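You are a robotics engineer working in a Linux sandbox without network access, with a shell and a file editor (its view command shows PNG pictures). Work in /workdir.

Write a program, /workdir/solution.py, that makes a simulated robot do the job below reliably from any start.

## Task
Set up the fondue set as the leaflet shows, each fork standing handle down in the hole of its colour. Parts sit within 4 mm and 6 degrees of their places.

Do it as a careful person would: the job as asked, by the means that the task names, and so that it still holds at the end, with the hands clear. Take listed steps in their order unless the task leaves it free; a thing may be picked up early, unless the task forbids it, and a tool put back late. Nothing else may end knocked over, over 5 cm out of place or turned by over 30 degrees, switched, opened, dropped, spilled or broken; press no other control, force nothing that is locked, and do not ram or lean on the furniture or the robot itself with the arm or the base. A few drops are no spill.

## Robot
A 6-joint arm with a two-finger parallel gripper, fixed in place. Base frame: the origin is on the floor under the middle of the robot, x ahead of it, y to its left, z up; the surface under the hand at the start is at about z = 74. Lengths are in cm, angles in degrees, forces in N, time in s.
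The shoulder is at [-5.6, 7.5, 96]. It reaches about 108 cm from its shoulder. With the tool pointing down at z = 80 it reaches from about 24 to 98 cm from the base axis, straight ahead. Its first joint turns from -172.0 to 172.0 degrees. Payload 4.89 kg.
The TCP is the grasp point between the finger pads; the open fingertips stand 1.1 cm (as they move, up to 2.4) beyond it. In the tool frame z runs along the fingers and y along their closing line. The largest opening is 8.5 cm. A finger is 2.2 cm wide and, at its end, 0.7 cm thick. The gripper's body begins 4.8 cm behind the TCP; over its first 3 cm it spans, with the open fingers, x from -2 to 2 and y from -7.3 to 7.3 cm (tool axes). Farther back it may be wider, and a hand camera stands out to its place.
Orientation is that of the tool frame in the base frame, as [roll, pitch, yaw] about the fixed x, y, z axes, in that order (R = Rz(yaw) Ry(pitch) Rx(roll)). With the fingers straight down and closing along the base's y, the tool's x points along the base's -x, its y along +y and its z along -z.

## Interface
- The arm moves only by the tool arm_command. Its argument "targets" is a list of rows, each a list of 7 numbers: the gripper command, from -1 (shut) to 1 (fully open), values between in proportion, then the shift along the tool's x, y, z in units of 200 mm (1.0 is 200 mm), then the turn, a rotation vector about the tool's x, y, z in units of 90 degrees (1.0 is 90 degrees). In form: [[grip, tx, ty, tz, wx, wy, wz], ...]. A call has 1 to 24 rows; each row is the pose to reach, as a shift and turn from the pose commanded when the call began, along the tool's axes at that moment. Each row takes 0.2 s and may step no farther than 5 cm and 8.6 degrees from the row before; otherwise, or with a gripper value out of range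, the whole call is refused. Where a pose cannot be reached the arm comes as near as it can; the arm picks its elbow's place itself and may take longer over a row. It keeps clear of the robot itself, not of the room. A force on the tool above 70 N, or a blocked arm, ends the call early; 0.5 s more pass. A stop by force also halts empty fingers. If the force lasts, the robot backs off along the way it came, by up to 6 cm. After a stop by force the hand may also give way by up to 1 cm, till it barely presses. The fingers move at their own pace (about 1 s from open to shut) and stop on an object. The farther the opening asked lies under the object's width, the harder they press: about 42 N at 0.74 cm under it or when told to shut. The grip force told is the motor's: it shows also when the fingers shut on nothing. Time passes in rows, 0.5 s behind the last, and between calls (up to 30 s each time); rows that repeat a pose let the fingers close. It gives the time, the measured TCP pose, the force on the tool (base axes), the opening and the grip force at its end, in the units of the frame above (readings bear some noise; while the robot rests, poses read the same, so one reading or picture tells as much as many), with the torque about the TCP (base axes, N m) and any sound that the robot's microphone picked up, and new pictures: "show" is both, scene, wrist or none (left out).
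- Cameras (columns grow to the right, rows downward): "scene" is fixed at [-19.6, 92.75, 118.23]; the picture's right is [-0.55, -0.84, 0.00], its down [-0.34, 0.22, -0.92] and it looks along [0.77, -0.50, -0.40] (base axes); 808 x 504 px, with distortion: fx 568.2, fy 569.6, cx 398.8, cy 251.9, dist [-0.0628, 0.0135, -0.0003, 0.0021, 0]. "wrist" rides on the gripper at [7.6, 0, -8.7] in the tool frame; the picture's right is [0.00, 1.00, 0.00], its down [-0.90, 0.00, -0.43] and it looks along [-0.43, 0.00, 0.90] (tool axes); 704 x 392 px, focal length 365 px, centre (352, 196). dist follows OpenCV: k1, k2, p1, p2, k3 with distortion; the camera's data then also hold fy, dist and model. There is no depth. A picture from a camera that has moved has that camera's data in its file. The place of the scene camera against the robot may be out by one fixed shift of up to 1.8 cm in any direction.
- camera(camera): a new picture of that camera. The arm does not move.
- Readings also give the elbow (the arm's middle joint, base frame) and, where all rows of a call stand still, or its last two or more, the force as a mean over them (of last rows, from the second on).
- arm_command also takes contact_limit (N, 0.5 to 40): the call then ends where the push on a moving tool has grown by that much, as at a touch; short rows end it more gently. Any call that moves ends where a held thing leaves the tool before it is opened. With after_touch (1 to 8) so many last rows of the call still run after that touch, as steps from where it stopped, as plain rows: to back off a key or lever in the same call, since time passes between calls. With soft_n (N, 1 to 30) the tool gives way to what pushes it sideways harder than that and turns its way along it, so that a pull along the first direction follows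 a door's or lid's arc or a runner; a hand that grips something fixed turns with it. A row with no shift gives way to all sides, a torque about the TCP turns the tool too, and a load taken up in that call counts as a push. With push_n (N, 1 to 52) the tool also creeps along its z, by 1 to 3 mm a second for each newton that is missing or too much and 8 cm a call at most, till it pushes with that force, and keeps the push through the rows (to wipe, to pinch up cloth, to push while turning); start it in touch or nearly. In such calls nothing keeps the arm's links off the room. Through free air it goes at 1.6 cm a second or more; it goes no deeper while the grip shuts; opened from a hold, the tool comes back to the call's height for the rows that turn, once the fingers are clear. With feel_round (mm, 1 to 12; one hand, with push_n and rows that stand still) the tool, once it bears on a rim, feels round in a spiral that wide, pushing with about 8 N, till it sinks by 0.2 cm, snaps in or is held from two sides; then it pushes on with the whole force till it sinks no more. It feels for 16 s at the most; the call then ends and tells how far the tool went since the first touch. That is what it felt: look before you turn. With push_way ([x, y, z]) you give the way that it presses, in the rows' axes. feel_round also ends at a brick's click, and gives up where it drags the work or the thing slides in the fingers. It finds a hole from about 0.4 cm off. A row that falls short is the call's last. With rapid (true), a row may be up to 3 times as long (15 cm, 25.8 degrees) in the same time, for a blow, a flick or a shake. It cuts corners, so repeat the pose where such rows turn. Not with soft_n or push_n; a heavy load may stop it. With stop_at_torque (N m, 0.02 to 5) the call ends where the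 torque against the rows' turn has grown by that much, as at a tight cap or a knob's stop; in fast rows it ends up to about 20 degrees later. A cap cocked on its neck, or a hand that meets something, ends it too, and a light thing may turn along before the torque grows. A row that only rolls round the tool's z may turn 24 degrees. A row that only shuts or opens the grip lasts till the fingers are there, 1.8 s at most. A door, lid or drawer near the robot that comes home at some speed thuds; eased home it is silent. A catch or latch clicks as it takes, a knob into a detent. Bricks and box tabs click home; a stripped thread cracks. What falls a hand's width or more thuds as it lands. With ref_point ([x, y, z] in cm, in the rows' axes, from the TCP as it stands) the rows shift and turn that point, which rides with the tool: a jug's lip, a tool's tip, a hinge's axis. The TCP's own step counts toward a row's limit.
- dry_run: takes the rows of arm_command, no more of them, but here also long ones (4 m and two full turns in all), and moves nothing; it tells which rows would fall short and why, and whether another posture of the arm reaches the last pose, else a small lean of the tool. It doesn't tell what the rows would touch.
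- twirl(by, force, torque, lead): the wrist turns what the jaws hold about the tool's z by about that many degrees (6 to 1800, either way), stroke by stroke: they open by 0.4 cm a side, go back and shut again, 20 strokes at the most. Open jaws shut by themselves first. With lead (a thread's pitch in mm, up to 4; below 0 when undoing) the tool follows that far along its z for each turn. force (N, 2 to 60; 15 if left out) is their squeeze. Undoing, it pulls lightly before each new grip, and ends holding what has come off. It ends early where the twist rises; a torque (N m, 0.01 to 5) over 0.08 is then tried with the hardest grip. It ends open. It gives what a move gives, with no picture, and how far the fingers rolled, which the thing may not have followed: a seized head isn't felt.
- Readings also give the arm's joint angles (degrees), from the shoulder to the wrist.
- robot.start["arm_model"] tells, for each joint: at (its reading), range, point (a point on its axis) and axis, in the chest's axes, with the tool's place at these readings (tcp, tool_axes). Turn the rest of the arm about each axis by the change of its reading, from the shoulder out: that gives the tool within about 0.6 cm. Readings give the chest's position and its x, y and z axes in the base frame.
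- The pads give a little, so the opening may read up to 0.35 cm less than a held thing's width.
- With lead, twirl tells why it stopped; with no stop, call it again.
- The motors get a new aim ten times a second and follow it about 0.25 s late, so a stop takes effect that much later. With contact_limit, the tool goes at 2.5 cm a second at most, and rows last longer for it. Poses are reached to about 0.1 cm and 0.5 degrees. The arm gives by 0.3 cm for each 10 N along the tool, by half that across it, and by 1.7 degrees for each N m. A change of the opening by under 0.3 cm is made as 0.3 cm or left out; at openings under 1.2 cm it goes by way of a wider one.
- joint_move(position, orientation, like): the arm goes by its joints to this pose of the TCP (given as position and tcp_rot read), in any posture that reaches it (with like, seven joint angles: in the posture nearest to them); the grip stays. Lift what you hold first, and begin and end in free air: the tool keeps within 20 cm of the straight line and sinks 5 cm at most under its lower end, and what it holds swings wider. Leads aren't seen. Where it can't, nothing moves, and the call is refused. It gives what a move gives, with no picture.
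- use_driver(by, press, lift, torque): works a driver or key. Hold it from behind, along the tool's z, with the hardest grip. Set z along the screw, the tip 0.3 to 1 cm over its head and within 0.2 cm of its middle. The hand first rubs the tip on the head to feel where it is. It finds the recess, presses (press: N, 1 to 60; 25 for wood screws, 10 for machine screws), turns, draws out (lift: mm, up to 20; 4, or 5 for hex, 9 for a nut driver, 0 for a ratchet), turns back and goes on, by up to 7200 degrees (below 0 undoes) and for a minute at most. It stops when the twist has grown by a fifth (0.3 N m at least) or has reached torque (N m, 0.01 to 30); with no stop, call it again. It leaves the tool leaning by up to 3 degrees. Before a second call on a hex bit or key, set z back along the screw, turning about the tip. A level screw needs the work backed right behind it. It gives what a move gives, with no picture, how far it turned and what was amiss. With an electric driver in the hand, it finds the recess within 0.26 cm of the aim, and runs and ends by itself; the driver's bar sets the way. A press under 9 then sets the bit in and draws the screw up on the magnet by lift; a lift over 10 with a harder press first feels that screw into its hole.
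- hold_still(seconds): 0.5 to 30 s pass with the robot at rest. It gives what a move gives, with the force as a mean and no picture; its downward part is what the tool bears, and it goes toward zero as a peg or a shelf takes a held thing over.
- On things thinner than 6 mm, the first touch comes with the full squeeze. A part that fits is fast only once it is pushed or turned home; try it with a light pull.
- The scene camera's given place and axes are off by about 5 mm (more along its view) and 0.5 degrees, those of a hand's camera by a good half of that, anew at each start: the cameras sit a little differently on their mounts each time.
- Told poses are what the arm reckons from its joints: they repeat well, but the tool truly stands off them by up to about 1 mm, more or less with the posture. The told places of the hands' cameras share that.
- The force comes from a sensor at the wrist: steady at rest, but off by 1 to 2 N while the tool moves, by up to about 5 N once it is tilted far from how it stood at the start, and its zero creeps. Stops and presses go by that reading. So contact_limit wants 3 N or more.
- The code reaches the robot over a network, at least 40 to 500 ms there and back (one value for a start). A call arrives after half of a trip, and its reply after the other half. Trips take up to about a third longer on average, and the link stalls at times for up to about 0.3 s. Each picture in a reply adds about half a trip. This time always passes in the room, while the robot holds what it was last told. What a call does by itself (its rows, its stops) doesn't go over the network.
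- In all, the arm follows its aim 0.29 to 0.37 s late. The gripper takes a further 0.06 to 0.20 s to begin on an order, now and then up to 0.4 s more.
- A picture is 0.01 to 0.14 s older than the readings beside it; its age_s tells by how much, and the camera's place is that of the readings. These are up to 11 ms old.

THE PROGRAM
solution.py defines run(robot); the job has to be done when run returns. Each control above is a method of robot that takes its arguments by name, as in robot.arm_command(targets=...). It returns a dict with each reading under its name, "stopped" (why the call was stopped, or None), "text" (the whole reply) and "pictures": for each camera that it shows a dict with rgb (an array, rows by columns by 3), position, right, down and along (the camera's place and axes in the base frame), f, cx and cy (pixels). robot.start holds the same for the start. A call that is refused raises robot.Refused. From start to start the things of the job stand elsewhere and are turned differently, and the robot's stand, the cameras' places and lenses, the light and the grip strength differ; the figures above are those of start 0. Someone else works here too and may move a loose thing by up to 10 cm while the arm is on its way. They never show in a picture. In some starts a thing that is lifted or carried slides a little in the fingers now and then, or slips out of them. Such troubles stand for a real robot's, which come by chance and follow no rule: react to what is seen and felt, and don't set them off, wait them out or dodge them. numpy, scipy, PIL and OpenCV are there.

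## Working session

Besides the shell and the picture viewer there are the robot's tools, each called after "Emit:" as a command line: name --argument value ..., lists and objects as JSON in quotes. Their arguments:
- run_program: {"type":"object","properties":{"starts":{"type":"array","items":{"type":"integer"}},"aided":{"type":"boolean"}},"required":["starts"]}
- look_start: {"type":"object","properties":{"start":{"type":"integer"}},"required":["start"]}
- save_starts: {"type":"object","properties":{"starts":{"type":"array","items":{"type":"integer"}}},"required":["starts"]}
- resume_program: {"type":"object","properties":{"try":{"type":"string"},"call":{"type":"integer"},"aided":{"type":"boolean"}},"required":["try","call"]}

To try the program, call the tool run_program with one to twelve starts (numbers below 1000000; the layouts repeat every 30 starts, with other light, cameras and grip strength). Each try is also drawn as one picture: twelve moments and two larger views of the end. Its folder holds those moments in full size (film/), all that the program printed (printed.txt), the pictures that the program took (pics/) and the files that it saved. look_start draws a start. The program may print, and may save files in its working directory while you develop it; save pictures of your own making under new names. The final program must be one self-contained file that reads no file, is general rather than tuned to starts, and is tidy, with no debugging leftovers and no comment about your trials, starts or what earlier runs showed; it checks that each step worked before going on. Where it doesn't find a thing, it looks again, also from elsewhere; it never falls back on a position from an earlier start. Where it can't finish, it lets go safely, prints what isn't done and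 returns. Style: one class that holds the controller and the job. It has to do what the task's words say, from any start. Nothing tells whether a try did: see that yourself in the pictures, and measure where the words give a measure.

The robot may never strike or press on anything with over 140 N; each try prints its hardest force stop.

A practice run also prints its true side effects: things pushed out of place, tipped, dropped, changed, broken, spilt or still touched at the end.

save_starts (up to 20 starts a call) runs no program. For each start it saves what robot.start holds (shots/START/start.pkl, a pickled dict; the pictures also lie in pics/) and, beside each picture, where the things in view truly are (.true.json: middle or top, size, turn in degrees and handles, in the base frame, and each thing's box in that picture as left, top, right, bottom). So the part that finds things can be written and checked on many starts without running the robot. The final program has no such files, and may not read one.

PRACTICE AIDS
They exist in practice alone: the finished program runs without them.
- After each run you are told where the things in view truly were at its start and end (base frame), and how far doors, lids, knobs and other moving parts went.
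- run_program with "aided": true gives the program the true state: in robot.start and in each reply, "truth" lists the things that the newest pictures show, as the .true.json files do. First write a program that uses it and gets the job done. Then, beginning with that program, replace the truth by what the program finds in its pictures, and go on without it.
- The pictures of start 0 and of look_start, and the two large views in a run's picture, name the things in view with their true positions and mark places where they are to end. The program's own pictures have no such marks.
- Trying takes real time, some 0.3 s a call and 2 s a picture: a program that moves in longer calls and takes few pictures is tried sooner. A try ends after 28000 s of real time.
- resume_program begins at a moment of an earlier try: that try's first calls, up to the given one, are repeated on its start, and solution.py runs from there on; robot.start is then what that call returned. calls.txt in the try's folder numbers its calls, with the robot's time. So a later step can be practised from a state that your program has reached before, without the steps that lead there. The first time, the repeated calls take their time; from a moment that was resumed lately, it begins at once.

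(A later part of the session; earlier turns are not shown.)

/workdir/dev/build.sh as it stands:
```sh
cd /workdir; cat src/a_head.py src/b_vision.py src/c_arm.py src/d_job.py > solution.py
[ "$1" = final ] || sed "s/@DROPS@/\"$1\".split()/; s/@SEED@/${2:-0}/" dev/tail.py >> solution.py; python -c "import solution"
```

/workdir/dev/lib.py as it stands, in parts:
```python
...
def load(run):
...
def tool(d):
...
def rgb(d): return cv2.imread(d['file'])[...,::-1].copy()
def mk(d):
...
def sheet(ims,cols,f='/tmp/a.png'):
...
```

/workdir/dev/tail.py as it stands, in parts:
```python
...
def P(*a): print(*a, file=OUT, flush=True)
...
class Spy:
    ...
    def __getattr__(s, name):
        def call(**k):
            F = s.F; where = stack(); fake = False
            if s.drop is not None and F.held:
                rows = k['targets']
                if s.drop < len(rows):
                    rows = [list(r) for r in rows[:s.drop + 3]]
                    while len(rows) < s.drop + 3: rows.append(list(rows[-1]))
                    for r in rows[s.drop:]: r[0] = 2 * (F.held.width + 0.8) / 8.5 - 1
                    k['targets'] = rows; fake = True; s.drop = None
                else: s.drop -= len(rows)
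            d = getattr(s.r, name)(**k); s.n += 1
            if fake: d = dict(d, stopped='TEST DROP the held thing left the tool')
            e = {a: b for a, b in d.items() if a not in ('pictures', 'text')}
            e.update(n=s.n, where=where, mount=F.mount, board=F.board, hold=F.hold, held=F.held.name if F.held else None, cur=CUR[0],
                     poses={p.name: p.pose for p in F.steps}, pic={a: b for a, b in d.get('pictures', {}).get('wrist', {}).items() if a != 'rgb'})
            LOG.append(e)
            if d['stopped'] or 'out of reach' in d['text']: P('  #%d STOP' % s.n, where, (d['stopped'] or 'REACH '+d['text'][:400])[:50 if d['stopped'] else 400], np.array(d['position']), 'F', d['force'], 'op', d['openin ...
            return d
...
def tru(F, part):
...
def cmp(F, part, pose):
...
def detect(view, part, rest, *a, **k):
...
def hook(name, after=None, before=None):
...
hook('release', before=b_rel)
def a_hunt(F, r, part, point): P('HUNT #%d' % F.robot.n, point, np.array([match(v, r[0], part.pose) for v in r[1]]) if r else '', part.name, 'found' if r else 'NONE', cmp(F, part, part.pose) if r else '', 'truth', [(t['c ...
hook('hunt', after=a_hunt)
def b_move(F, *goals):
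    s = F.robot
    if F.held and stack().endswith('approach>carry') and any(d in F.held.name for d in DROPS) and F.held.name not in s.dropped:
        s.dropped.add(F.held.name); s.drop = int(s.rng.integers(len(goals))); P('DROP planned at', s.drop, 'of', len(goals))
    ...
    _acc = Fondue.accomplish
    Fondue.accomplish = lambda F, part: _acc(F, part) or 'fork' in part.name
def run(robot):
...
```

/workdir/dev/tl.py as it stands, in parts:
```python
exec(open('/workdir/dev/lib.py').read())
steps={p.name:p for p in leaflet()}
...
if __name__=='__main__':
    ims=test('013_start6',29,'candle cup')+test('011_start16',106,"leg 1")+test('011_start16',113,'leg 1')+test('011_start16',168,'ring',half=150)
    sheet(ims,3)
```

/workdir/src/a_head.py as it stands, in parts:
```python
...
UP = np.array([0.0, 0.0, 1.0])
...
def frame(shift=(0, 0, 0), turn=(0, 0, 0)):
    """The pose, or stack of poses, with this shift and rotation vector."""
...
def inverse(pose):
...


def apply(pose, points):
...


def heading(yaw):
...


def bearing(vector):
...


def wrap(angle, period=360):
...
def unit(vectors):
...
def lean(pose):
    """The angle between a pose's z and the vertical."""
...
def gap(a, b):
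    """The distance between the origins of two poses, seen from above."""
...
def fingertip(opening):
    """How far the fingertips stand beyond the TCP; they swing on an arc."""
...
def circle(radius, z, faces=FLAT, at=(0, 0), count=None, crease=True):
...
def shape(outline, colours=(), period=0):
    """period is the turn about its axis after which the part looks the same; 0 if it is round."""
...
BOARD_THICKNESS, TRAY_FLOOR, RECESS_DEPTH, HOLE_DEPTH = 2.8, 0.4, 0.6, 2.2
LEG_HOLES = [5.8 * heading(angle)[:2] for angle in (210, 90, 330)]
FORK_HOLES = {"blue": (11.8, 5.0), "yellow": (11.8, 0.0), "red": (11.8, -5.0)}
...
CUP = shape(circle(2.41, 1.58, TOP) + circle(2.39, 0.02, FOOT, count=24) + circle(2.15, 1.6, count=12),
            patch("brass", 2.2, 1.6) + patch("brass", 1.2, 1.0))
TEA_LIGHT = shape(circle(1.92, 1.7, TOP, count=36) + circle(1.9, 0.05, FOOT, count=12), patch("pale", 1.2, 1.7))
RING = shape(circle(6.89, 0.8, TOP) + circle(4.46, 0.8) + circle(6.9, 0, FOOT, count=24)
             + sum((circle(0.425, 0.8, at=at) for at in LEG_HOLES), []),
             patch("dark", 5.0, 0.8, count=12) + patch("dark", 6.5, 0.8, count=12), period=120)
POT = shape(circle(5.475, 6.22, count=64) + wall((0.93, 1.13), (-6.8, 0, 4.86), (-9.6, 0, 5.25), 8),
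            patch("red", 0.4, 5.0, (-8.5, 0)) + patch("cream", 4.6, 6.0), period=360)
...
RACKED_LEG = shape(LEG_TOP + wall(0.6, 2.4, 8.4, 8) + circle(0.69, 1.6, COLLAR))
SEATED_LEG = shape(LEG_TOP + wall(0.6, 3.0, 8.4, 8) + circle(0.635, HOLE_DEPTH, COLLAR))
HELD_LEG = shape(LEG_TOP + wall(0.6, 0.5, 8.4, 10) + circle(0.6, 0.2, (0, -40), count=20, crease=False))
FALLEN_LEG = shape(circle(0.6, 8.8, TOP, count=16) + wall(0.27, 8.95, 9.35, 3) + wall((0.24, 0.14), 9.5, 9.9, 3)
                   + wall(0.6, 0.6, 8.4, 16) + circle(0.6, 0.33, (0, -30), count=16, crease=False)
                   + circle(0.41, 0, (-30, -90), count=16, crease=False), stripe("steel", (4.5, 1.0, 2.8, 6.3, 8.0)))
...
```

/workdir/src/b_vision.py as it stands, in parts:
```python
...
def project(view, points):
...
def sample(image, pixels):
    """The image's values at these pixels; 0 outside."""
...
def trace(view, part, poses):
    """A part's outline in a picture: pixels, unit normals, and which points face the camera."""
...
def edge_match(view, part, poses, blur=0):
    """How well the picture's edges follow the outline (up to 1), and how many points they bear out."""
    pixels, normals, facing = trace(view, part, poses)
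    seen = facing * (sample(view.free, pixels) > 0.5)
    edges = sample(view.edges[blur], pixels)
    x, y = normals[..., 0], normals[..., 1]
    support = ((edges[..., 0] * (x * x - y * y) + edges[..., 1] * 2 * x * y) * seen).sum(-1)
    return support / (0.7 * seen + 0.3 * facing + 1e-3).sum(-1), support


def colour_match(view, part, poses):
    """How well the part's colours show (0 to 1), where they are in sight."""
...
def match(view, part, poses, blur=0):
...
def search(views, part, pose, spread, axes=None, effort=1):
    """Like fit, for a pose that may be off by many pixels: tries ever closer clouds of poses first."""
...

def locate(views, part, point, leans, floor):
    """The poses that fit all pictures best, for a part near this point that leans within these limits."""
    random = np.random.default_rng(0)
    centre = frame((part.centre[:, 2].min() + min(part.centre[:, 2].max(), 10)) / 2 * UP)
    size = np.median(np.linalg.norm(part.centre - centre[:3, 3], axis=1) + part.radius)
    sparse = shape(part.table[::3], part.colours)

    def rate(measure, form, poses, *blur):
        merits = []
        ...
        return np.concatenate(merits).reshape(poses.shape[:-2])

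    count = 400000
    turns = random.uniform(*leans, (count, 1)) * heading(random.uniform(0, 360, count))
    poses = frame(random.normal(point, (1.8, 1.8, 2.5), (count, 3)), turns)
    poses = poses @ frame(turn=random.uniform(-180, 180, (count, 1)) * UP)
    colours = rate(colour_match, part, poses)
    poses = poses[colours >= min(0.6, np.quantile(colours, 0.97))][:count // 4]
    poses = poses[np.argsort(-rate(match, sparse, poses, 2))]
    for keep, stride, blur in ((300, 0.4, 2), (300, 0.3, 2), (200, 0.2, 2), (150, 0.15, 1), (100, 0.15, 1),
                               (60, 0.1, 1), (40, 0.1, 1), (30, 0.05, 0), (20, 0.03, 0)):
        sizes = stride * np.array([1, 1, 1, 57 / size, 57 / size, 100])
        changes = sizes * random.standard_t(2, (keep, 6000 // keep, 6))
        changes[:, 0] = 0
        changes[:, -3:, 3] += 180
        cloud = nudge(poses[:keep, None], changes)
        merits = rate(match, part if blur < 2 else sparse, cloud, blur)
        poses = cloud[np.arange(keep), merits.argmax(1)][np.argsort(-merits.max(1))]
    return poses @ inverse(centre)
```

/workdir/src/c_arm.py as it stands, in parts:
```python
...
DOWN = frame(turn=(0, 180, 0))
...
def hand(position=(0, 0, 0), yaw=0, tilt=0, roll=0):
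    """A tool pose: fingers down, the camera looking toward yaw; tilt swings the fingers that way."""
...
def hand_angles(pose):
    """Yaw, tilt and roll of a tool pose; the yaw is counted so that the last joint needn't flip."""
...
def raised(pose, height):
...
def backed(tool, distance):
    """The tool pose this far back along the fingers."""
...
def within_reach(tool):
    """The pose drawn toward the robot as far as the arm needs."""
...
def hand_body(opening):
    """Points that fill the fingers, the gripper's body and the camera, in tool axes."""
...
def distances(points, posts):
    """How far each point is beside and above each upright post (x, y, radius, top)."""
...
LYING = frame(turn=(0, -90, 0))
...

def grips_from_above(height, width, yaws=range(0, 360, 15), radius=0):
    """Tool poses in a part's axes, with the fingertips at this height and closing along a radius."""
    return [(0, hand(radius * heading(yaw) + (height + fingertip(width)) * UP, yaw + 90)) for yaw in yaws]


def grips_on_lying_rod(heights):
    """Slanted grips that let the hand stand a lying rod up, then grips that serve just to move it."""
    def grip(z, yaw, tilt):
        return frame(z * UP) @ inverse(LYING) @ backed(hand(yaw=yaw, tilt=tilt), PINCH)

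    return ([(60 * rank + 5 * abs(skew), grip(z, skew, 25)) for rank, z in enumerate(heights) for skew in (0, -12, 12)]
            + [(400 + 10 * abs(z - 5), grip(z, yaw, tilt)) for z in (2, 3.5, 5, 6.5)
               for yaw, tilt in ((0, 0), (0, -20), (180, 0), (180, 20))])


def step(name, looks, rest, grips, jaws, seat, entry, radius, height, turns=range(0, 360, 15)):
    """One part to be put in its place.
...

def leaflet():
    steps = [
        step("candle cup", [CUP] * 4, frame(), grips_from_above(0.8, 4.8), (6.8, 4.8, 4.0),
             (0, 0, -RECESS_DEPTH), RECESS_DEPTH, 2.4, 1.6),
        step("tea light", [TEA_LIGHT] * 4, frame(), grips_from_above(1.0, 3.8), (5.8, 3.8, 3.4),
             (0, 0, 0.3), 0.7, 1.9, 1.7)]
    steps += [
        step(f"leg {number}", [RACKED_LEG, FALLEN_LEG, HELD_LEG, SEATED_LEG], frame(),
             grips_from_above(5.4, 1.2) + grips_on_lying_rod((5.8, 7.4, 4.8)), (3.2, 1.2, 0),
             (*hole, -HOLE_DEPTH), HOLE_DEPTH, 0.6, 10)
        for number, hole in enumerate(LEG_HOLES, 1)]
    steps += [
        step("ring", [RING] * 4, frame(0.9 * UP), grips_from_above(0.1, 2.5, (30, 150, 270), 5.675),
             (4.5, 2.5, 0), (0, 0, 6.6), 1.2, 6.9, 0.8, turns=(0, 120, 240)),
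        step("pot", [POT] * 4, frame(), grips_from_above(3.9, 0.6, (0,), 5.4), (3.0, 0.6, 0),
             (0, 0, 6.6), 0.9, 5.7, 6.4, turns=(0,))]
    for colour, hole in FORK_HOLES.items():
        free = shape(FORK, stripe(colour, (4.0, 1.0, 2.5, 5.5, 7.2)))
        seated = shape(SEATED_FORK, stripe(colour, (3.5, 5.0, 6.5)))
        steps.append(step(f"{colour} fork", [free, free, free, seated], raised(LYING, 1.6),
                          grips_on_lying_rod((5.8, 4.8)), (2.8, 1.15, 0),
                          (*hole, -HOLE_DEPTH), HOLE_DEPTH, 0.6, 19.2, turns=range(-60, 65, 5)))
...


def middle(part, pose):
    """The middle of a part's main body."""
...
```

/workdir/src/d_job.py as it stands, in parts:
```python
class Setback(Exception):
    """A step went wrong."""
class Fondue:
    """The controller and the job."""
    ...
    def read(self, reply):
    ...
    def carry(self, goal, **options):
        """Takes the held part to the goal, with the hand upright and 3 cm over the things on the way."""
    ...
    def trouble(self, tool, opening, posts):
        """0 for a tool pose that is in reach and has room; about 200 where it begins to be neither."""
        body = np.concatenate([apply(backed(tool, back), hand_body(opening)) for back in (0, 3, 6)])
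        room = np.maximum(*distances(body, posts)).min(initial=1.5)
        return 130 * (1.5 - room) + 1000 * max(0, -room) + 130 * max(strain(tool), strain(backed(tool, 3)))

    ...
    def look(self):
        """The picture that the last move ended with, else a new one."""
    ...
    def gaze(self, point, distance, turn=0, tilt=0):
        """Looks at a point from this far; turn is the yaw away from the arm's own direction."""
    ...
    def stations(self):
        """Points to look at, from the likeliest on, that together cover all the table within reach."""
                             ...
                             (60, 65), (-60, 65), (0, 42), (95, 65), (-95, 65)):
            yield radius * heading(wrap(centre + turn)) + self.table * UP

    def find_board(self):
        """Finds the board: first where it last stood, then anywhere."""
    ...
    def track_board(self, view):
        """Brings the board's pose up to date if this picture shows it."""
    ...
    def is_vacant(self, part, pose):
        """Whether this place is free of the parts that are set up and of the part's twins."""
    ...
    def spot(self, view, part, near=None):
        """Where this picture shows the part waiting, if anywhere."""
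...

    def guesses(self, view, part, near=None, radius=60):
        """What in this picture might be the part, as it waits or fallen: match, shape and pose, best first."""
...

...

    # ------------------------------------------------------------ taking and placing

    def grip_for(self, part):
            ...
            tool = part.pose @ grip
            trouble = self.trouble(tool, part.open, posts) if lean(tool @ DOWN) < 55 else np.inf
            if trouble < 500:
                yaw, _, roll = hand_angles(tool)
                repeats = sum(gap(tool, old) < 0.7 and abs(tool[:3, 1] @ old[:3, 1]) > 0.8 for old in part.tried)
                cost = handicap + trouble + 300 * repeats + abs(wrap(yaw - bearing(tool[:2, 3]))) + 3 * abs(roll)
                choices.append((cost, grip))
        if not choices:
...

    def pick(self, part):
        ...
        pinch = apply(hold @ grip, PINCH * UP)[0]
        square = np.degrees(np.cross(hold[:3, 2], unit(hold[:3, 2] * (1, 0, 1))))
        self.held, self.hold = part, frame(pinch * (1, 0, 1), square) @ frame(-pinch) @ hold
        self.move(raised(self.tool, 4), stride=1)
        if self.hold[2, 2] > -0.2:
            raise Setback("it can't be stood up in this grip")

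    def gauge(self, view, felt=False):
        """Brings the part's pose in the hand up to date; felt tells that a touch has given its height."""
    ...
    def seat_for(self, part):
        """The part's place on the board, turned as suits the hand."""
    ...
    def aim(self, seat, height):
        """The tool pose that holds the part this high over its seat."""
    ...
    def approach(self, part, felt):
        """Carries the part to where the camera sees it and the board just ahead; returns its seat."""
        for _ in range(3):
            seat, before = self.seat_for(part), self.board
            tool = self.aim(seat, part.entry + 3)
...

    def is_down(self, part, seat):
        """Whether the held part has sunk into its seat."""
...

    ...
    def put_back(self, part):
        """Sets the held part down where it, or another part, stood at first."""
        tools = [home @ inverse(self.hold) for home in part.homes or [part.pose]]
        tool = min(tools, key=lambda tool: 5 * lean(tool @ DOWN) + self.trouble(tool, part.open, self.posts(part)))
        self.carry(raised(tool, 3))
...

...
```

```bash
cd /workdir && cat > /tmp/t.py <<'E'
exec(open('/workdir/dev/lib.py').read())
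L=load('011_start16'); ds=[L[n] for n in L if n<=113 and 'file' in L[n]][-3:]+[L[100]]; vs=[mk(d) for d in ds]
p=leaflet()[2]
pose=frame((37.5,51.1,76.9),(0,0,-21))@frame(turn=(0,65,0))@frame(-5*UP)
pose=search(vs[:3],FALLEN_LEG,pose,np.array([.1,.1,.15,2,2,.1]),pose@frame(5*UP),effort=3)
print(apply(pose,5*UP),lean(pose),bearing(pose[:2,2]),[(float(edge_match(v,FALLEN_LEG,pose)[0].round(2)),float(colour_match(v,FALLEN_LEG,pose).round(2))) for v in vs])
ims=[];ims2=[]
for d,v in zip(ds,vs):
    sc=4;c=project(v,apply(pose,5*UP)[0]).astype(int);h=75
    a=cv2.resize(rgb(d)[...,::-1],None,fx=sc,fy=sc,interpolation=cv2.INTER_CUBIC).copy()
    e=np.linalg.norm(v.edges[0],axis=2); b=cv2.resize(np.dstack([(e*255).astype(np.uint8)]*3),None,fx=sc,fy=sc)
    px,n,f=trace(v,FALLEN_LEG,pose); E=sample(v.edges[0],px); s=E[:,0]*(n[:,0]**2-n[:,1]**2)+E[:,1]*2*n[:,0]*n[:,1]
    for q,w in zip(px[f],s[f]):
        for im in (a,b): cv2.circle(im,tuple(((q+.5)*sc).astype(int).tolist()),2,(0,255,0) if w>.55 else (0,255,255) if w>.25 else (0,0,255),-1)
    for im,o in ((a,ims),(b,ims2)): o.append(cv2.resize(cv2.copyMakeBorder(im,*[h*sc]*4,0)[c[1]*sc:(c[1]+2*h)*sc,c[0]*sc:(c[0]+2*h)*sc],(480,480),interpolation=cv2.INTER_AREA))
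sheet(ims+ims2,4)
E
python /tmp/t.py
```

```text
[[37.5  51.1  76.94]] 65.8876400489996 -28.565204332681127 [(0.72, 1.0), (0.63, 1.0), (0.64, 1.0), (0.45, 1.0)]
```

View /tmp/a.png

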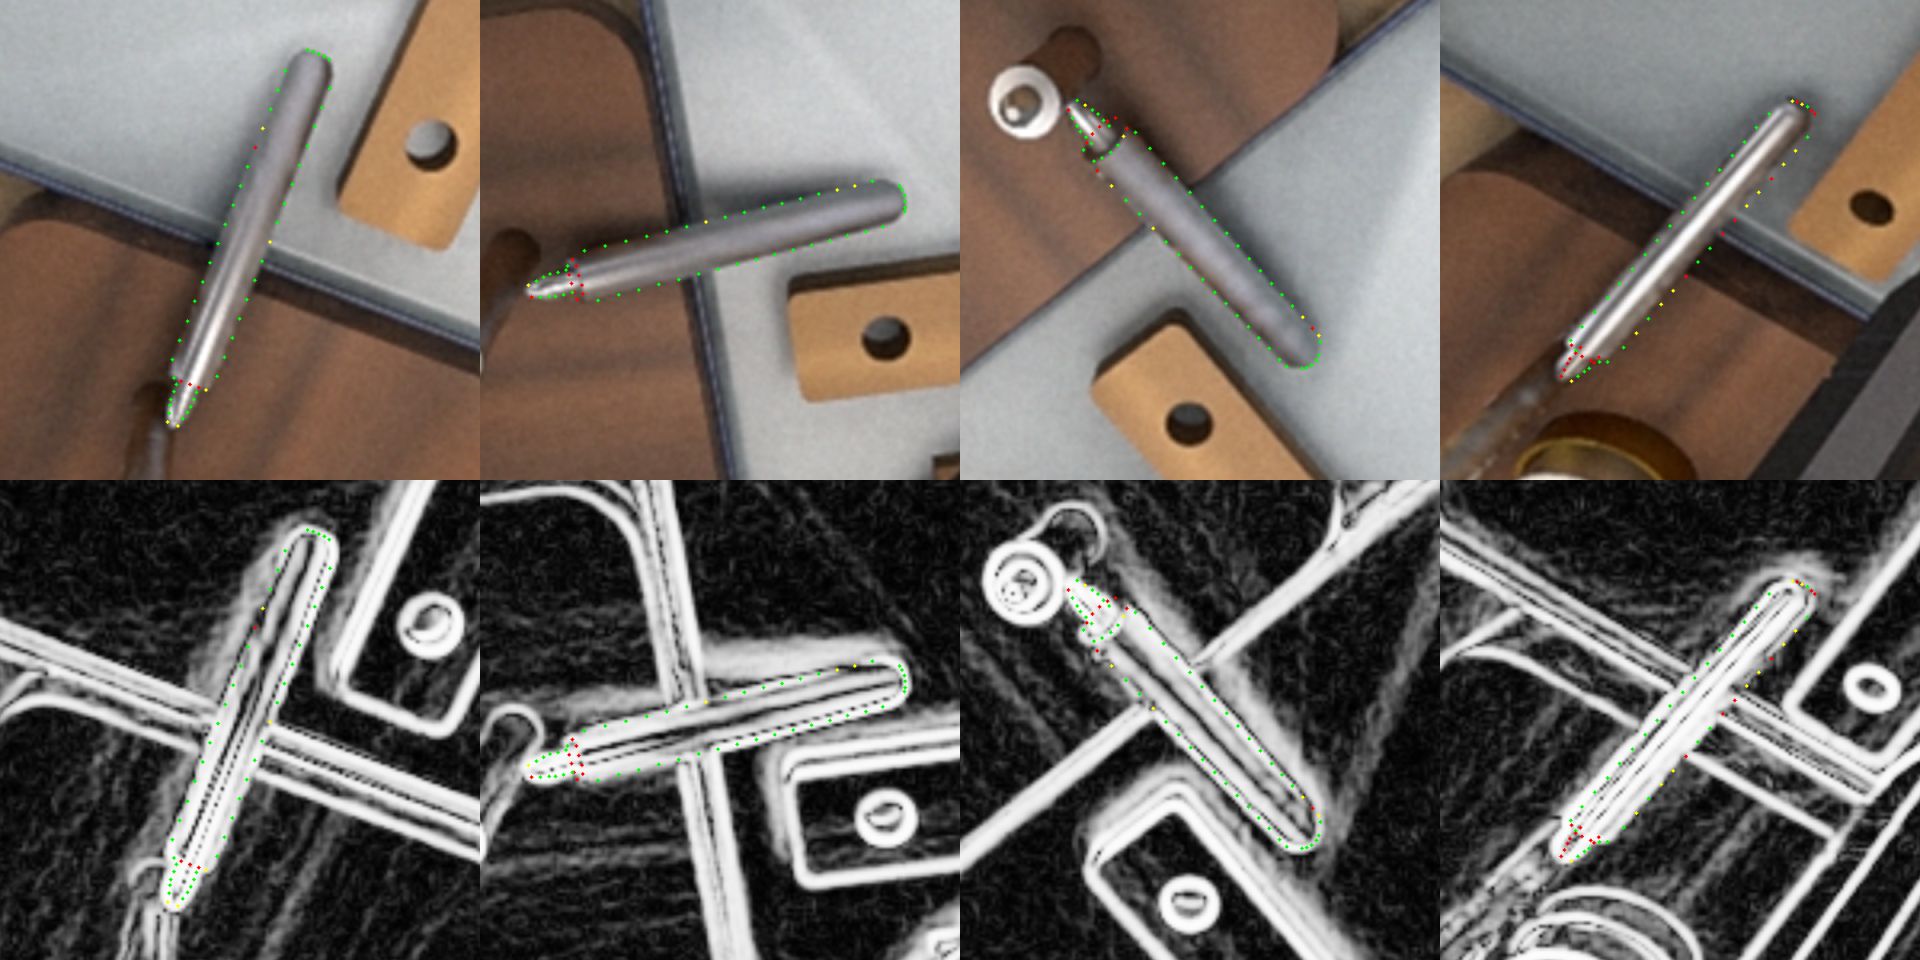

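```bash
cd /workdir && cat > /tmp/t.py <<'E'
exec(open('/workdir/dev/lib.py').read())
import inspect
L=load('011_start16'); ds=[L[n] for n in L if n<=113 and 'file' in L[n]][-3:]; vs=[mk(d) for d in ds]
T=frame((37.5,51.1,76.94),(0,0,-28.6))@frame(turn=(0,65.9,0))
print([[round(float(match(v,f,T@frame(-5*UP),b)),2) for v in vs] for b in (0,1,2) for f in (FALLEN_LEG,shape(FALLEN_LEG.table[::3],FALLEN_LEG.colours))])
src=open('src/b_vision.py').read(); src=src[src.index('def locate'):]
src=src.replace("        sizes =","        d=np.linalg.norm(poses[:keep,:3,3]-T[:3,3],axis=1)+5*np.linalg.norm(np.cross(poses[:keep,:3,2],T[:3,2]),axis=1); o=np.argsort(d)[:4]; print(keep,blur,o,d[o],poses[o,:3,2]@T[:3,2],rate(match,sparse if blur==2 else part,poses[np.r_[0,keep-1,o]],blur))\n        sizes =")
exec(src)
locate(vs,FALLEN_LEG,np.array([38.5,50.1,76.5]),(45,135),74)
E
python /tmp/t.py
```

```text
[[0.71, 0.63, 0.66], [0.63, 0.58, 0.61], [0.75, 0.66, 0.67], [0.65, 0.63, 0.58], [0.88, 0.76, 0.79], [0.81, 0.71, 0.69]]
300 2 [ 70 163 285  31] [0.39 0.77 1.06 1.18] [-1. -1. -1. -1.] [0.94 0.71 0.79 0.75 0.72 0.83]
300 2 [ 93 220 121  82] [0.89 1.08 1.12 1.14] [-1.    0.99 -1.   -0.98] [0.94 0.71 0.82 0.76 0.8  0.82]
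200 2 [112 180 154 147] [0.93 1.02 1.14 1.18] [-1.   -1.   -0.98 -1.  ] [0.96 0.8  0.84 0.81 0.82 0.83]
150 1 [ 95 115  81  43] [0.86 1.03 1.26 1.35] [-1.   -0.98 -0.99 -0.99] [0.67 0.56 0.59 0.58 0.54 0.5 ]
100 1 [90 59 62 94] [0.45 0.74 0.82 1.06] [-1.   -1.   -0.99 -0.99] [0.67 0.59 0.6  0.61 0.61 0.59]
60 1 [48 21 32 56] [0.69 1.66 2.22 2.43] [-0.99  0.98  0.98  0.98] [0.67 0.62 0.63 0.64 0.63 0.63]
40 1 [25 28 26 39] [1.44 3.84 3.85 3.88] [0.98 0.89 0.89 0.87] [0.71 0.64 0.65 0.65 0.65 0.64]
30 0 [19 25 13 28] [3.85 3.91 3.97 4.12] [0.89 0.88 0.89 0.89] [0.51 0.5  0.48 0.48 0.48 0.47]
20 0 [ 8  2 11 13] [3.97 4.01 4.16 4.17] [0.89 0.89 0.7  0.7 ] [0.53 0.5  0.5  0.51 0.5  0.5 ]
```

```bash
cd /workdir && python - <<'E'
f='src/b_vision.py'
s=open(f).read()
a=s.index("    for keep, stride, blur in ((300"); b=s.index("        changes[:, 0] = 0")
s=s[:a]+'''    for keep, stride, blur in ((600, 0.3, 2), (400, 0.2, 1), (300, 0.15, 1), (200, 0.1, 0), (150, 0.1, 0),
                               (100, 0.1, 0), (60, 0.05, 0), (30, 0.05, 0), (15, 0.02, 0)):
        sizes = stride * np.array([1, 1, 1, 57 / size, 57 / size, 100 if part.period else 0])
        changes = sizes * random.standard_t(2, (keep, 9000 // keep, 6))
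'''+s[b:]
s=s.replace("        merits = rate(match, part if blur < 2 else sparse, cloud, blur)","        merits = rate(match, part, cloud, blur)").replace("rate(match, sparse, poses, 2)","rate(match, sparse, poses, 1)")
s=s.replace("support = ((edges[..., 0] * (x * x - y * y) + edges[..., 1] * 2 * x * y) * seen).sum(-1)","support = (np.minimum(edges[..., 0] * (x * x - y * y) + edges[..., 1] * 2 * x * y, 1) * seen).sum(-1)")
open(f,'w').write(s)
E
sed -i 's/sparse if blur==2 else part/part/' /tmp/t.py; time python /tmp/t.py;  python dev/tl.py
```

```text
[[0.71, 0.63, 0.66], [0.63, 0.58, 0.61], [0.71, 0.62, 0.64], [0.61, 0.59, 0.56], [0.68, 0.53, 0.61], [0.61, 0.48, 0.53]]
600 2 [ 13 548 436 230] [0.39 0.49 0.58 0.62] [-1.  1. -1.  1.] [0.62 0.49 0.58 0.5  0.53 0.52]
400 1 [331 354 133 100] [0.58 0.62 0.77 0.82] [-1.    1.   -1.   -0.99] [0.56 0.39 0.49 0.47 0.49 0.54]
300 1 [192 145  95 180] [0.32 0.5  0.54 0.66] [ 1. -1. -1. -1.] [0.59 0.5  0.52 0.54 0.55 0.53]
200 0 [  0 138   1  86] [0.13 0.37 0.6  0.65] [ 1. -1.  1. -1.] [0.63 0.4  0.63 0.48 0.44 0.46]
150 0 [0 1 3 5] [0.13 0.23 0.53 0.53] [ 1. -1.  1.  1.] [0.63 0.45 0.63 0.56 0.55 0.54]
100 0 [ 0  3 10  2] [0.13 0.23 0.24 0.43] [ 1. -1.  1.  1.] [0.63 0.48 0.63 0.56 0.54 0.58]
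60 0 [0 6 1 4] [0.13 0.23 0.26 0.26] [ 1. -1.  1.  1.] [0.65 0.49 0.65 0.56 0.63 0.58]
30 0 [0 1 2 5] [0.11 0.12 0.15 0.2 ] [1. 1. 1. 1.] [0.65 0.52 0.65 0.65 0.64 0.61]
15 0 [0 1 4 2] [0.1  0.11 0.14 0.15] [1. 1. 1. 1.] [0.66 0.56 0.66 0.66 0.65 0.66]
013_start6 29 time 10 [([51.9, 55.2, 76.4], 57, -66.0)]
real	0m13.908s
user	0m13.199s
sys	0m1.068s
Traceback (most recent call last):
  File "/workdir/dev/tl.py", line 11, in <module>
    ims=test('013_start6',29,'candle cup')+test('011_start16',106,"leg 1")+test('011_start16',113,'leg 1')+test('011_start16',168,'ring',half=150)
        ~~~~^^^^^^^^^^^^^^^^^^^^^^^^^^^^^^
  File "/workdir/dev/tl.py", line 8, in test
    for r in R[[0,1,5,12,19]]: print('   ',np.array([match(v,p.fallen,r) for v in vs]),apply(r,p.height/2*UP)[0],'%.0f %.0f'%(lean(r),bearing(r[:2,2])))
             ~^^^^^^^^^^^^^^^
IndexError: index 19 is out of bounds for axis 0 with size 15
```

```bash
cd /workdir && python - <<'E'
def sub(f,a,b):
    s=open(f).read(); assert s.count(a)==1,(a,s.count(a)); open(f,'w').write(s.replace(a,b))
def between(f,a,b,new):
    s=open(f).read(); i=s.index(a); j=s.index(b,i); open(f,'w').write(s[:i]+new+s[j:])
f='src/d_job.py'
between(f,'    def guesses(self','    # ------------------------------------------------------------ taking','''    def guesses(self, views, part, near=None):
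        """The points in these pictures that look most like the part, as it waits or fallen."""
        fallen = raised(LYING, part.radius) if part.rod else frame()
        forms = ((part.waiting, raised(part.rest, self.table + TRAY_FLOOR)),
                 (part.fallen, raised(fallen, self.table + BOARD_THICKNESS / 2)))
        found = [guess for view in views for form, rest in forms
                 for guess in detect(view, form, rest, near, 60 if near is None else 25)]
        return [middle(part, pose) for merit, pose in sorted(found, key=lambda guess: -guess[0])
                if merit > 0.42 and self.is_vacant(part, pose)][:3 * len(views)]

    def leads(self, part):
        """Points where the part may be: whatever looks like it near its last place, that place, then anywhere."""
        if part.pose is not None:
            last = np.r_[middle(part, part.pose)[:2], self.table + 3]
            yield from self.guesses([self.gaze(last, 34, turn, -8) for turn in (-45, 45)], part, last)
            yield last
        for point in self.stations():
            yield from self.guesses([self.gaze(point, 44, 0, -8)], part)

    def hunt(self, part, point):
        """Looks from three sides for a part that may lie anyhow; yields match, shape, pose and pictures."""
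        views = [self.gaze(point, 21 + part.radius, turn, 12) for turn in (-75, 0, 75)]
        if part.fallen is FALLEN_LEG:
            forms = [(RACKED_LEG, (0, 12)), (FALLEN_LEG, (40, 140))]
        else:
            forms = [(part.fallen, (0, 140 if part.rod else 95))]
        for form, leans in forms:
            for pose in locate(views, form, point + UP, leans, self.table):
                if self.is_vacant(part, pose):
                    merits = np.array([match(view, form, pose) for view in views])
                    failures = sum(gap(pose, tool) < 8 for tool in part.tried)
                    yield (np.average(np.sort(merits), weights=(1, 2, 1)) - 0.02 * failures, form, pose,
                           [view for view, merit in zip(views, merits) if merit > 0.35])

    def sight(self, part):
        """Finds the part from close by; returns its shape and the pictures that show it."""
        if part.pose is not None and not part.astray:
            point = middle(part, part.pose)
            view = self.gaze(point, 22 + part.radius, -45)
            pose = self.spot(view, part, point)
            if pose is not None:
                part.pose = pose
                return part.waiting, [view]
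        part.astray, visited, found = True, [], []
        for point in self.leads(part):
            if len(visited) < 10 and all(np.linalg.norm((point - other)[:2]) > 2.5 for other in visited):
                visited.append(point)
                found = sorted([*found, *self.hunt(part, point)], key=lambda entry: -entry[0])[:1]
                if found and found[0][0] > 0.62 - 0.02 * len(visited):
                    break
        if not found or found[0][0] < 0.42:
            raise Setback("it is not to be seen")
        _, form, part.pose, views = found[0]
        return form, views

''')
sub(f,'''        body = np.concatenate([apply(backed(tool, back), hand_body(opening)) for back in (0, 3, 6)])
        room = np.maximum(*distances(body, posts)).min(initial=1.5)
''','''        body = hand_body(opening)
        swept = np.concatenate([apply(backed(tool, back), body) for back in (0, 3, 6)])
        room = min(np.maximum(*distances(swept, posts)).min(initial=1.5),
                   apply(tool, body[body[:, 2] < -4])[:, 2].min() - self.table - 1.5)
''')
sub(f,"if lean(tool @ DOWN) < 55 else np.inf","if lean(tool @ DOWN) < 66 else np.inf")
sub(f,'''                cost = handicap + trouble + 300 * repeats + abs(wrap(yaw - bearing(tool[:2, 3]))) + 3 * abs(roll)
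''','''                awkward = abs(wrap(yaw - bearing(tool[:2, 3]))) + 3 * abs(roll) + 8 * max(0, abs(tilt) - 35)
                cost = handicap + trouble + awkward + 300 * repeats
''')
sub(f,"yaw, _, roll = hand_angles(tool)\n                repeats","yaw, tilt, roll = hand_angles(tool)\n                repeats")
sub(f,'''        square = np.degrees(np.cross(hold[:3, 2], unit(hold[:3, 2] * (1, 0, 1))))
''','''        square = np.degrees(np.cross(hold[:3, 2], unit(hold[:3, 2] * (1, 0, 1))))
''')
sub(f,"        if self.hold[2, 2] > -0.2:\n","        if lean(self.hold @ DOWN) > (78 if part.rod else 15):\n")
sub(f,'''        tools = [home @ inverse(self.hold) for home in part.homes or [part.pose]]
''','''        turns = (0,) if part.rod or part.fallen.period else range(0, 360, 30)
        tools = [home @ frame(turn=turn * UP) @ inverse(self.hold) for home in part.homes or [part.pose] for turn in turns]
''')
sub(f,"            yield radius * heading(wrap(centre + turn)) + self.table * UP","            yield radius * heading(np.clip(centre + turn, -110, 110)) + self.table * UP")
f='src/c_arm.py'
between(f,'def grips_from_above','def grips_on_lying_rod','''def grips_from_above(height, width, yaws=range(0, 360, 15), radius=0, tilts=(0,), handicap=0):
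    """Tool poses in a part's axes, with the fingertips at this height and closing along a radius."""
    return [(handicap + 8 * abs(tilt),
             backed(hand(radius * heading(yaw) + height * UP, yaw + 90, tilt), fingertip(width)))
            for yaw in yaws for tilt in tilts]


''')
between(f,'def leaflet():','    for colour, hole in FORK_HOLES','''def leaflet():
    askew = (0, 25, -25, -50)
    steps = [
        step("candle cup", [CUP] * 4, frame(), grips_from_above(0.8, 4.8, tilts=askew), (6.8, 4.8, 4.0),
             (0, 0, -RECESS_DEPTH), RECESS_DEPTH, 2.4, 1.6),
        step("tea light", [TEA_LIGHT] * 4, frame(), grips_from_above(1.0, 3.8, tilts=askew), (5.8, 3.8, 3.4),
             (0, 0, 0.3), 0.7, 1.9, 1.7)]
    steps += [
        step(f"leg {number}", [RACKED_LEG, FALLEN_LEG, HELD_LEG, SEATED_LEG], frame(),
             grips_from_above(5.4, 1.2) + grips_on_lying_rod((5.8, 7.4, 4.8)), (3.2, 1.2, 0),
             (*hole, -HOLE_DEPTH), HOLE_DEPTH, 0.6, 10)
        for number, hole in enumerate(LEG_HOLES, 1)]
    steps += [
        step("ring", [RING] * 4, frame(0.9 * UP), grips_from_above(0.1, 2.5, (30, 150, 270), 5.675)
             + grips_from_above(0.1, 2.5, range(0, 360, 60), 5.675, handicap=150),
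             (4.5, 2.5, 0), (0, 0, 6.6), 1.2, 6.9, 0.8, turns=(0, 120, 240)),
        step("pot", [POT] * 4, frame(), grips_from_above(3.9, 0.6, (0,), 5.4)
             + grips_from_above(3.9, 0.6, (-80, -40, 40, 80), 5.4, handicap=250),
             (3.0, 0.6, 0), (0, 0, 6.6), 0.9, 5.7, 6.4, turns=(0,))]
''')
f='dev/tail.py'
between(f,'def a_hunt(','def b_move','''_hunt = Fondue.hunt
def hunt(F, part, point):
    t = time.process_time(); r = sorted(_hunt(F, part, point), key=lambda e: -e[0])
    P('HUNT #%d' % F.robot.n, point, '%.2f' % r[0][0] if r else 'NONE', np.array([match(v, r[0][1], r[0][2]) for v in r[0][3]]) if r else '', cmp(F, part, r[0][2]) if r else '', 'lean %.0f to %.0f' % (lean(r[0][2]), bearing(r[0][2][:2, 2])) if r else '', '%.0fs' % (time.process_time() - t))
    return r
Fondue.hunt = hunt
def a_grip(F, r, part): P('  #%d grip' % F.robot.n, 'hand', hand_angles(part.pose @ r).round(), 'in part', r[:3, 3].round(1), 'rel %.0f' % lean(r @ DOWN))
hook('grip_for', after=a_grip)
def a_fb(F, r):
    p = [s for s in F.steps if s.name == CUR[0]]
    if p: P('  LIES', [(apply(inverse(F.board), t['centre'])[0].round(1), t['tilt'], t['yaw']) for t in tru(F, p[0])])
hook('find_board', after=a_fb)
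''')
sub(f,"'REACH '+d['text'][:400])[:50 if d['stopped'] else 400]","'REACH '+d['text'].split('out of reach')[1][40:140].replace('\\n',' '))[:50 if d['stopped'] else 110]")
sub(f,"Fondue.accomplish = lambda F, part: _acc(F, part) or 'fork' in part.name","Fondue.accomplish = lambda F, part: _acc(F, part) or 'fork' in part.name or 'cup' in part.name or 'tea' in part.name or 'pot' in part.name")
E
cat > dev/brief.sh <<'E'
# recovery trace
for r in "$@"; do echo "#### $r"; grep -E '^(==|DROP|SETBACK|HUNT|END|Trace|  File|[A-Za-z]*Error)|LIES| grip |STOP (pick|recover|insert>app)' runs/$r/out.txt | awk '/^==/{if($2$3!=last){h=$0;last=$2$3;show=0}else{show=1};next} /^(SETBACK|HUNT|END|Trace)/{show=1} show{if(h){print h;h=""};print}' | grep -v 'TEST DROP' | sed 's/pick>sight>//; s/insert>approach>//; s/  */ /g; s/array//g; s/stopped in row//' | cut -c1-200; done
E
sh dev/build.sh "cup tea leg ring pot fork" 0
```

```text
(no output)
```

Emit:
run_program --starts '[6]' --aided true

```text
start 6: the program ran to its end; ended at 1249 s after 267 calls; force stops 0; side effects: none; picture: runs/014_start6/film.png
truly, at the start (base frame, cm): fondue board middle [62.6, 47.4, 75.4], turned -31.0 degrees; stand leg middle [33.9, 71.2, 79.4], turned -48.0 degrees; stand leg middle [37.9, 66.7, 79.4], turned -48.0 degrees; stand leg middle [41.9, 62.3, 79.4], turned -48.0 degrees; candle cup middle [28.6, 65.2, 75.2], turned -48.0 degrees; tea light middle [35.2, 57.7, 75.2], turned -48.0 degrees; pot ring middle [45.3, 73.4, 75.7], turned -48.0 degrees; fondue pot middle [85.3, 29.2, 77.6], turned -42.0 degrees; red fondue fork middle [74.8, 17.8, 76.0], turned 140.0 degrees; yellow fondue fork middle [77.5, 20.8, 76.0], turned 140.0 degrees; blue fondue fork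 middle [72.2, 14.8, 76.0], turned 140.0 degrees; burner tray middle [39.4, 68.1, 75.0], turned -48.0 degrees
truly, at the end (base frame, cm): fondue board middle [62.6, 47.4, 75.4], turned -31.0 degrees; stand leg middle [33.9, 71.3, 79.4], turned -48.0 degrees; stand leg middle [31.8, 61.6, 75.0], turned -27.0 degrees; stand leg middle [54.3, 49.1, 79.6], turned -101.0 degrees; candle cup middle [60.1, 49.0, 77.0], turned -85.0 degrees; tea light middle [60.0, 48.9, 77.9], turned -7.0 degrees; pot ring middle [45.4, 73.4, 75.7], turned -48.0 degrees; fondue pot middle [85.3, 29.2, 77.6], turned -42.0 degrees; red fondue fork middle [74.8, 17.8, 76.0], turned 140.0 degrees; yellow fondue fork middle [77.5, 20.8, 76.0], turned 140.0 degrees; burner tray middle [39.4, 68.1, 75.0], turned -48.0 degrees
candle cup: it slipped out of the fingers
candle cup: it can't be stood up in this grip
tea light: it slipped out of the fingers
leg 1: it slipped out of the fingers
leg 2: it slipped out of the fingers
leg 2: it can't be stood up in this grip
leg 2: the board does not stay in its place
leg 2: the board does not stay in its place
leg 2: the board does not stay in its place
leg 2: the board does not stay in its place
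Not done: leg 2, leg 3, ring, pot, blue fork, yellow fork, red fork
```

```bash
cd /workdir && sh dev/brief.sh $(ls runs | tail -1)
```

```text
#### 014_start6
== candle cup t 50.1 # 11
SETBACK candle cup #22 carry it slipped out of the fingers
 LIES [(([-10.1, 1.1, -0.3]), 59, -62.0)]
HUNT #30 [51.84 55.17 75.09] 0.82 [0.84 0.75 0.86] err [-0.1 -0.04 -0.21] lean 60.6/59 yaw -32.3/-62.0 lean 61 to 148 11s
 #30 grip hand [119. -30. -27.] in part [ 0.6 -0.6 2.8] rel 25
SETBACK candle cup #39 pick it can't be stood up in this grip
 #42 STOP recover>put_back  23: the force on the tool changed b [27.67 64.67 77.12] F [1.2, 0.4, 1.5] op 4.72
 LIES [(([-35.5, -2.4, -1.5]), 0, -125.0)]
HUNT #50 [28.39 65.38 74.91] 0.92 [0.95 0.92 0.95] err [-0.07 -0.13 0.05] lean 1.3/0 yaw 107.0/-125.0 lean 1 to 95 11s
 #50 grip hand [17. -0. -1.] in part [0. 0. 3.] rel 0
== tea light t 248.5 # 69
SETBACK tea light #80 carry it slipped out of the fingers
 LIES [(([-25.7, -5.4, -1.5]), 0, -48.0)]
HUNT #88 [35.09 57.59 75.22] 0.89 [0.93 0.91 0.89] err [-0.08 -0.1 0.02] lean 1.8/0 yaw 5.4/-48.0 lean 2 to -98 8s
 #88 grip hand [20. 1. 2.] in part [-0. -0. 3.3] rel 0
== leg 1 t 366.4 # 108
SETBACK leg 1 #116 carry it slipped out of the fingers
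 LIES [(([-33.9, 5.5, 2.7]), 0, -48.0), (([-28.1, 3.7, 2.7]), 0, -48.0), (([-4.9, -2.8, 2.9]), 0, -101.0)]
== leg 2 t 407.2 # 121
SETBACK leg 2 #130 carry it slipped out of the fingers
 LIES [(([-33.9, 5.5, 2.7]), 0, -48.0), (([-21.5, 6. , -1.7]), 90, -121.0), (([-5. , -2.8, 2.9]), 0, -101.0)]
HUNT #138 [31.3 54.29 75.82] 0.56 [0.42 0.6 0.61] err [-13.46 -11.47 -0.61] lean 90.2/90 yaw -48.2/-121.0 lean 90 to 132 23s
HUNT #142 [45.28 64.49 75.88] 0.64 [0.44 0.75 0.68] err [ 0. -0.48 0.04] lean 89.8/90 yaw -30.7/-121.0 lean 90 to 149 23s
 #142 grip hand [-31. -20. -0.] in part [1.5 0. 1.5] rel 110
 #146 STOP pick  11: the force on the tool changed b [47.76 62.84 76.89] F [0.2, -0.7, -0.7] op 3.16
SETBACK leg 2 #149 pick it can't be stood up in this grip
 #152 STOP recover>put_back  22: the force on the tool changed b [31.25 65.19 76.99] F [-0.4, 0.4, 1.3] op 1.19
 LIES [(([-33.9, 5.5, 2.7]), 0, -48.0), (([-30.7, -4.2, -1.7]), 90, 7.0), (([-5. , -2.8, 2.9]), 0, -101.0)]
HUNT #160 [31.65 60.41 76.21] 0.77 [0.78 0.73 0.79] err [-0.09 -0.12 -0.02] lean 89.8/90 yaw -82.7/7.0 lean 90 to 97 24s
 #160 grip hand [-71. 25. 0.] in part [ 1.4 -0.1 6.4] rel 66
 #164 STOP pick  10: the force on the tool changed b [31.15 62.89 76.92] F [0.5, 0.4, 1.4] op 3.24
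 LIES [(([-33.9, 5.5, 2.7]), 0, -48.0), (([ 8.6, 1.4, 27.3]), 55, 19.0), (([-5. , -2.8, 2.9]), 0, -101.0)]
 LIES [(([-33.8, 5.5, 2.7]), 0, -48.0), (([ 8.7, 1.5, 27.4]), 55, 20.0), (([-4.9, -2.8, 2.9]), 0, -101.0)]
 LIES [(([-33.9, 5.5, 2.7]), 0, -48.0), (([ 8.5, 1.5, 27.3]), 55, 20.0), (([-5. , -2.8, 2.9]), 0, -101.0)]
SETBACK leg 2 #176 insert>approach the board does not stay in its place
 #179 STOP recover>put_back  23: the force on the tool changed b [30.89 59.91 76.99] F [1.9, -0.4, 0.9] op 1.19
 LIES [(([-33.9, 5.5, 2.7]), 0, -48.0), (([-30.7, -3.8, -1.7]), 90, -28.0), (([-5. , -2.8, 2.9]), 0, -101.0)]
HUNT #187 [31.94 61.8 75.51] 0.77 [0.84 0.75 0.82] err [-0.1 -0.12 -0. ] lean 89.7/90 yaw 62.7/-28.0 lean 90 to -117 20s
 #187 grip hand [63. 25. 0.] in part [1.4 0. 6.5] rel 65
 #190 STOP pick  10: the force on the tool changed b [31. 59.93 76.9 ] F [0.9, -1.1, 1.7] op 3.24
 LIES [(([-33.9, 5.5, 2.7]), 0, -48.0), (([ 8.5, 1.6, 27.3]), 55, 18.0), (([-5. , -2.8, 2.9]), 0, -101.0)]
 LIES [(([-33.9, 5.5, 2.7]), 0, -48.0), (([ 8.6, 1.3, 27.3]), 56, 17.0), (([-5. , -2.8, 2.9]), 0, -101.0)]
 LIES [(([-33.9, 5.5, 2.7]), 0, -48.0), (([ 8.6, 1.5, 27.3]), 55, 18.0), (([-5. , -2.8, 2.9]), 0, -101.0)]
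SETBACK leg 2 #203 insert>approach the board does not stay in its place
 #206 STOP recover>put_back  24: the force on the tool changed b [30.89 59.85 77. ] F [1.0, -0.4, 0.5] op 1.19
 LIES [(([-33.9, 5.5, 2.7]), 0, -48.0), (([-30.7, -3.8, -1.7]), 90, -28.0), (([-5. , -2.8, 2.9]), 0, -101.0)]
HUNT #214 [31.94 61.74 75.61] 0.75 [0.83 0.75 0.84] err [-0.1 -0.13 0.04] lean 89.7/90 yaw 62.6/-28.0 lean 90 to -117 24s
 #214 grip hand [63. 25. -0.] in part [1.4 0. 8.1] rel 65
 #217 STOP pick  10: the force on the tool changed b [30.27 58.61 76.91] F [1.1, -0.3, 0.3] op 3.21
 LIES [(([-33.9, 5.4, 2.7]), 0, -48.0), (([ 9.1, 2.6, 26.4]), 55, 18.0), (([-5. , -2.8, 2.9]), 0, -101.0)]
 LIES [(([-33.8, 5.5, 2.7]), 0, -48.0), (([ 9.2, 2.6, 26.4]), 55, 18.0), (([-4.9, -2.8, 2.9]), 0, -101.0)]
 LIES [(([-33.9, 5.5, 2.7]), 0, -48.0), (([ 9.2, 2.6, 26.4]), 55, 18.0), (([-4.9, -2.8, 2.9]), 0, -101.0)]
SETBACK leg 2 #230 insert>approach the board does not stay in its place
 #233 STOP recover>put_back  24: the force on the tool changed b [30.19 58.52 76.98] F [1.4, -0.7, 0.0] op 1.19
 LIES [(([-33.9, 5.5, 2.7]), 0, -48.0), (([-30.7, -3.8, -1.7]), 90, -27.0), (([-5. , -2.8, 2.9]), 0, -101.0)]
HUNT #241 [31.59 53.55 75.91] 0.57 [0.64 0.59 0.68] err [-0.27 -0.75 -0.39] lean 95.5/90 yaw -119.4/-27.0 lean 96 to 61 23s
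HUNT #245 [31.97 61.79 75.58] 0.74 [0.84 0.77 0.79] err [-0.04 -0.08 0.03] lean 89.9/90 yaw 62.8/-27.0 lean 90 to -117 22s
 #245 grip hand [63. 25. 0.] in part [1.4 0. 5.5] rel 65
 #248 STOP pick  11: the force on the tool changed b [31.45 60.91 76.89] F [1.5, -0.4, 0.2] op 3.21
 LIES [(([-33.9, 5.6, 2.7]), 0, -48.0), (([ 8.2, 0.8, 27.9]), 55, 17.0), (([-4.9, -2.8, 2.9]), 0, -101.0)]
 LIES [(([-33.9, 5.5, 2.7]), 0, -48.0), (([ 8.2, 0.8, 27.9]), 55, 17.0), (([-4.9, -2.8, 2.9]), 0, -101.0)]
 LIES [(([-33.9, 5.5, 2.7]), 0, -48.0), (([ 8.3, 0.7, 27.9]), 56, 17.0), (([-5. , -2.8, 2.9]), 0, -101.0)]
SETBACK leg 2 #261 insert>approach the board does not stay in its place
 #264 STOP recover>put_back  24: the force on the tool changed b [31.4 60.78 77.01] F [1.7, -0.5, 0.2] op 1.19
END t 1249.2 calls 267 cpu 342.587944056
```

```bash
cd /workdir && cat > dev/ed.py <<'E'
def sub(f,a,b):
    s=open(f).read(); assert s.count(a)==1,(a,s.count(a)); open(f,'w').write(s.replace(a,b))
def between(f,a,b,new):
    s=open(f).read(); i=s.index(a); j=s.index(b,i); open(f,'w').write(s[:i]+new+s[j:])
A,B,C,D,T='src/a_head.py','src/b_vision.py','src/c_arm.py','src/d_job.py','dev/tail.py'
E
python - <<'E'
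exec(open('dev/ed.py').read())
between(D,'        for _ in range(3):\n            seat, before','    def is_down','''        for checked in (False, True):
            seat, before = self.seat_for(part), self.board
            tool = self.aim(seat, part.entry + 3)
            self.carry(within_reach(frame(tool[:3, 2] * (-8, -8, 0)) @ tool), rest=1, show=True)
            view = self.look()
            self.gauge(view, felt)
            if (self.track_board(view) and gap(before, self.board) < 1) or checked:
                return seat
            self.find_board()

''')
sub(T,"    if p: P('  LIES', [(apply(inverse(F.board), t['centre'])[0].round(1), t['tilt'], t['yaw']) for t in tru(F, p[0])])","    if p and not F.held: P('  LIES', [(apply(inverse(F.board), t['centre'])[0].round(1), t['tilt']) for t in tru(F, p[0]) if t['tilt'] > 3 or 'leg' not in t['name']])")
E
sed -i 's/STOP (pick|recover|insert>app)/STOP (pick|insert>app)/' dev/brief.sh; sh dev/build.sh "leg ring pot fork" 1
```

```text
(no output)
```

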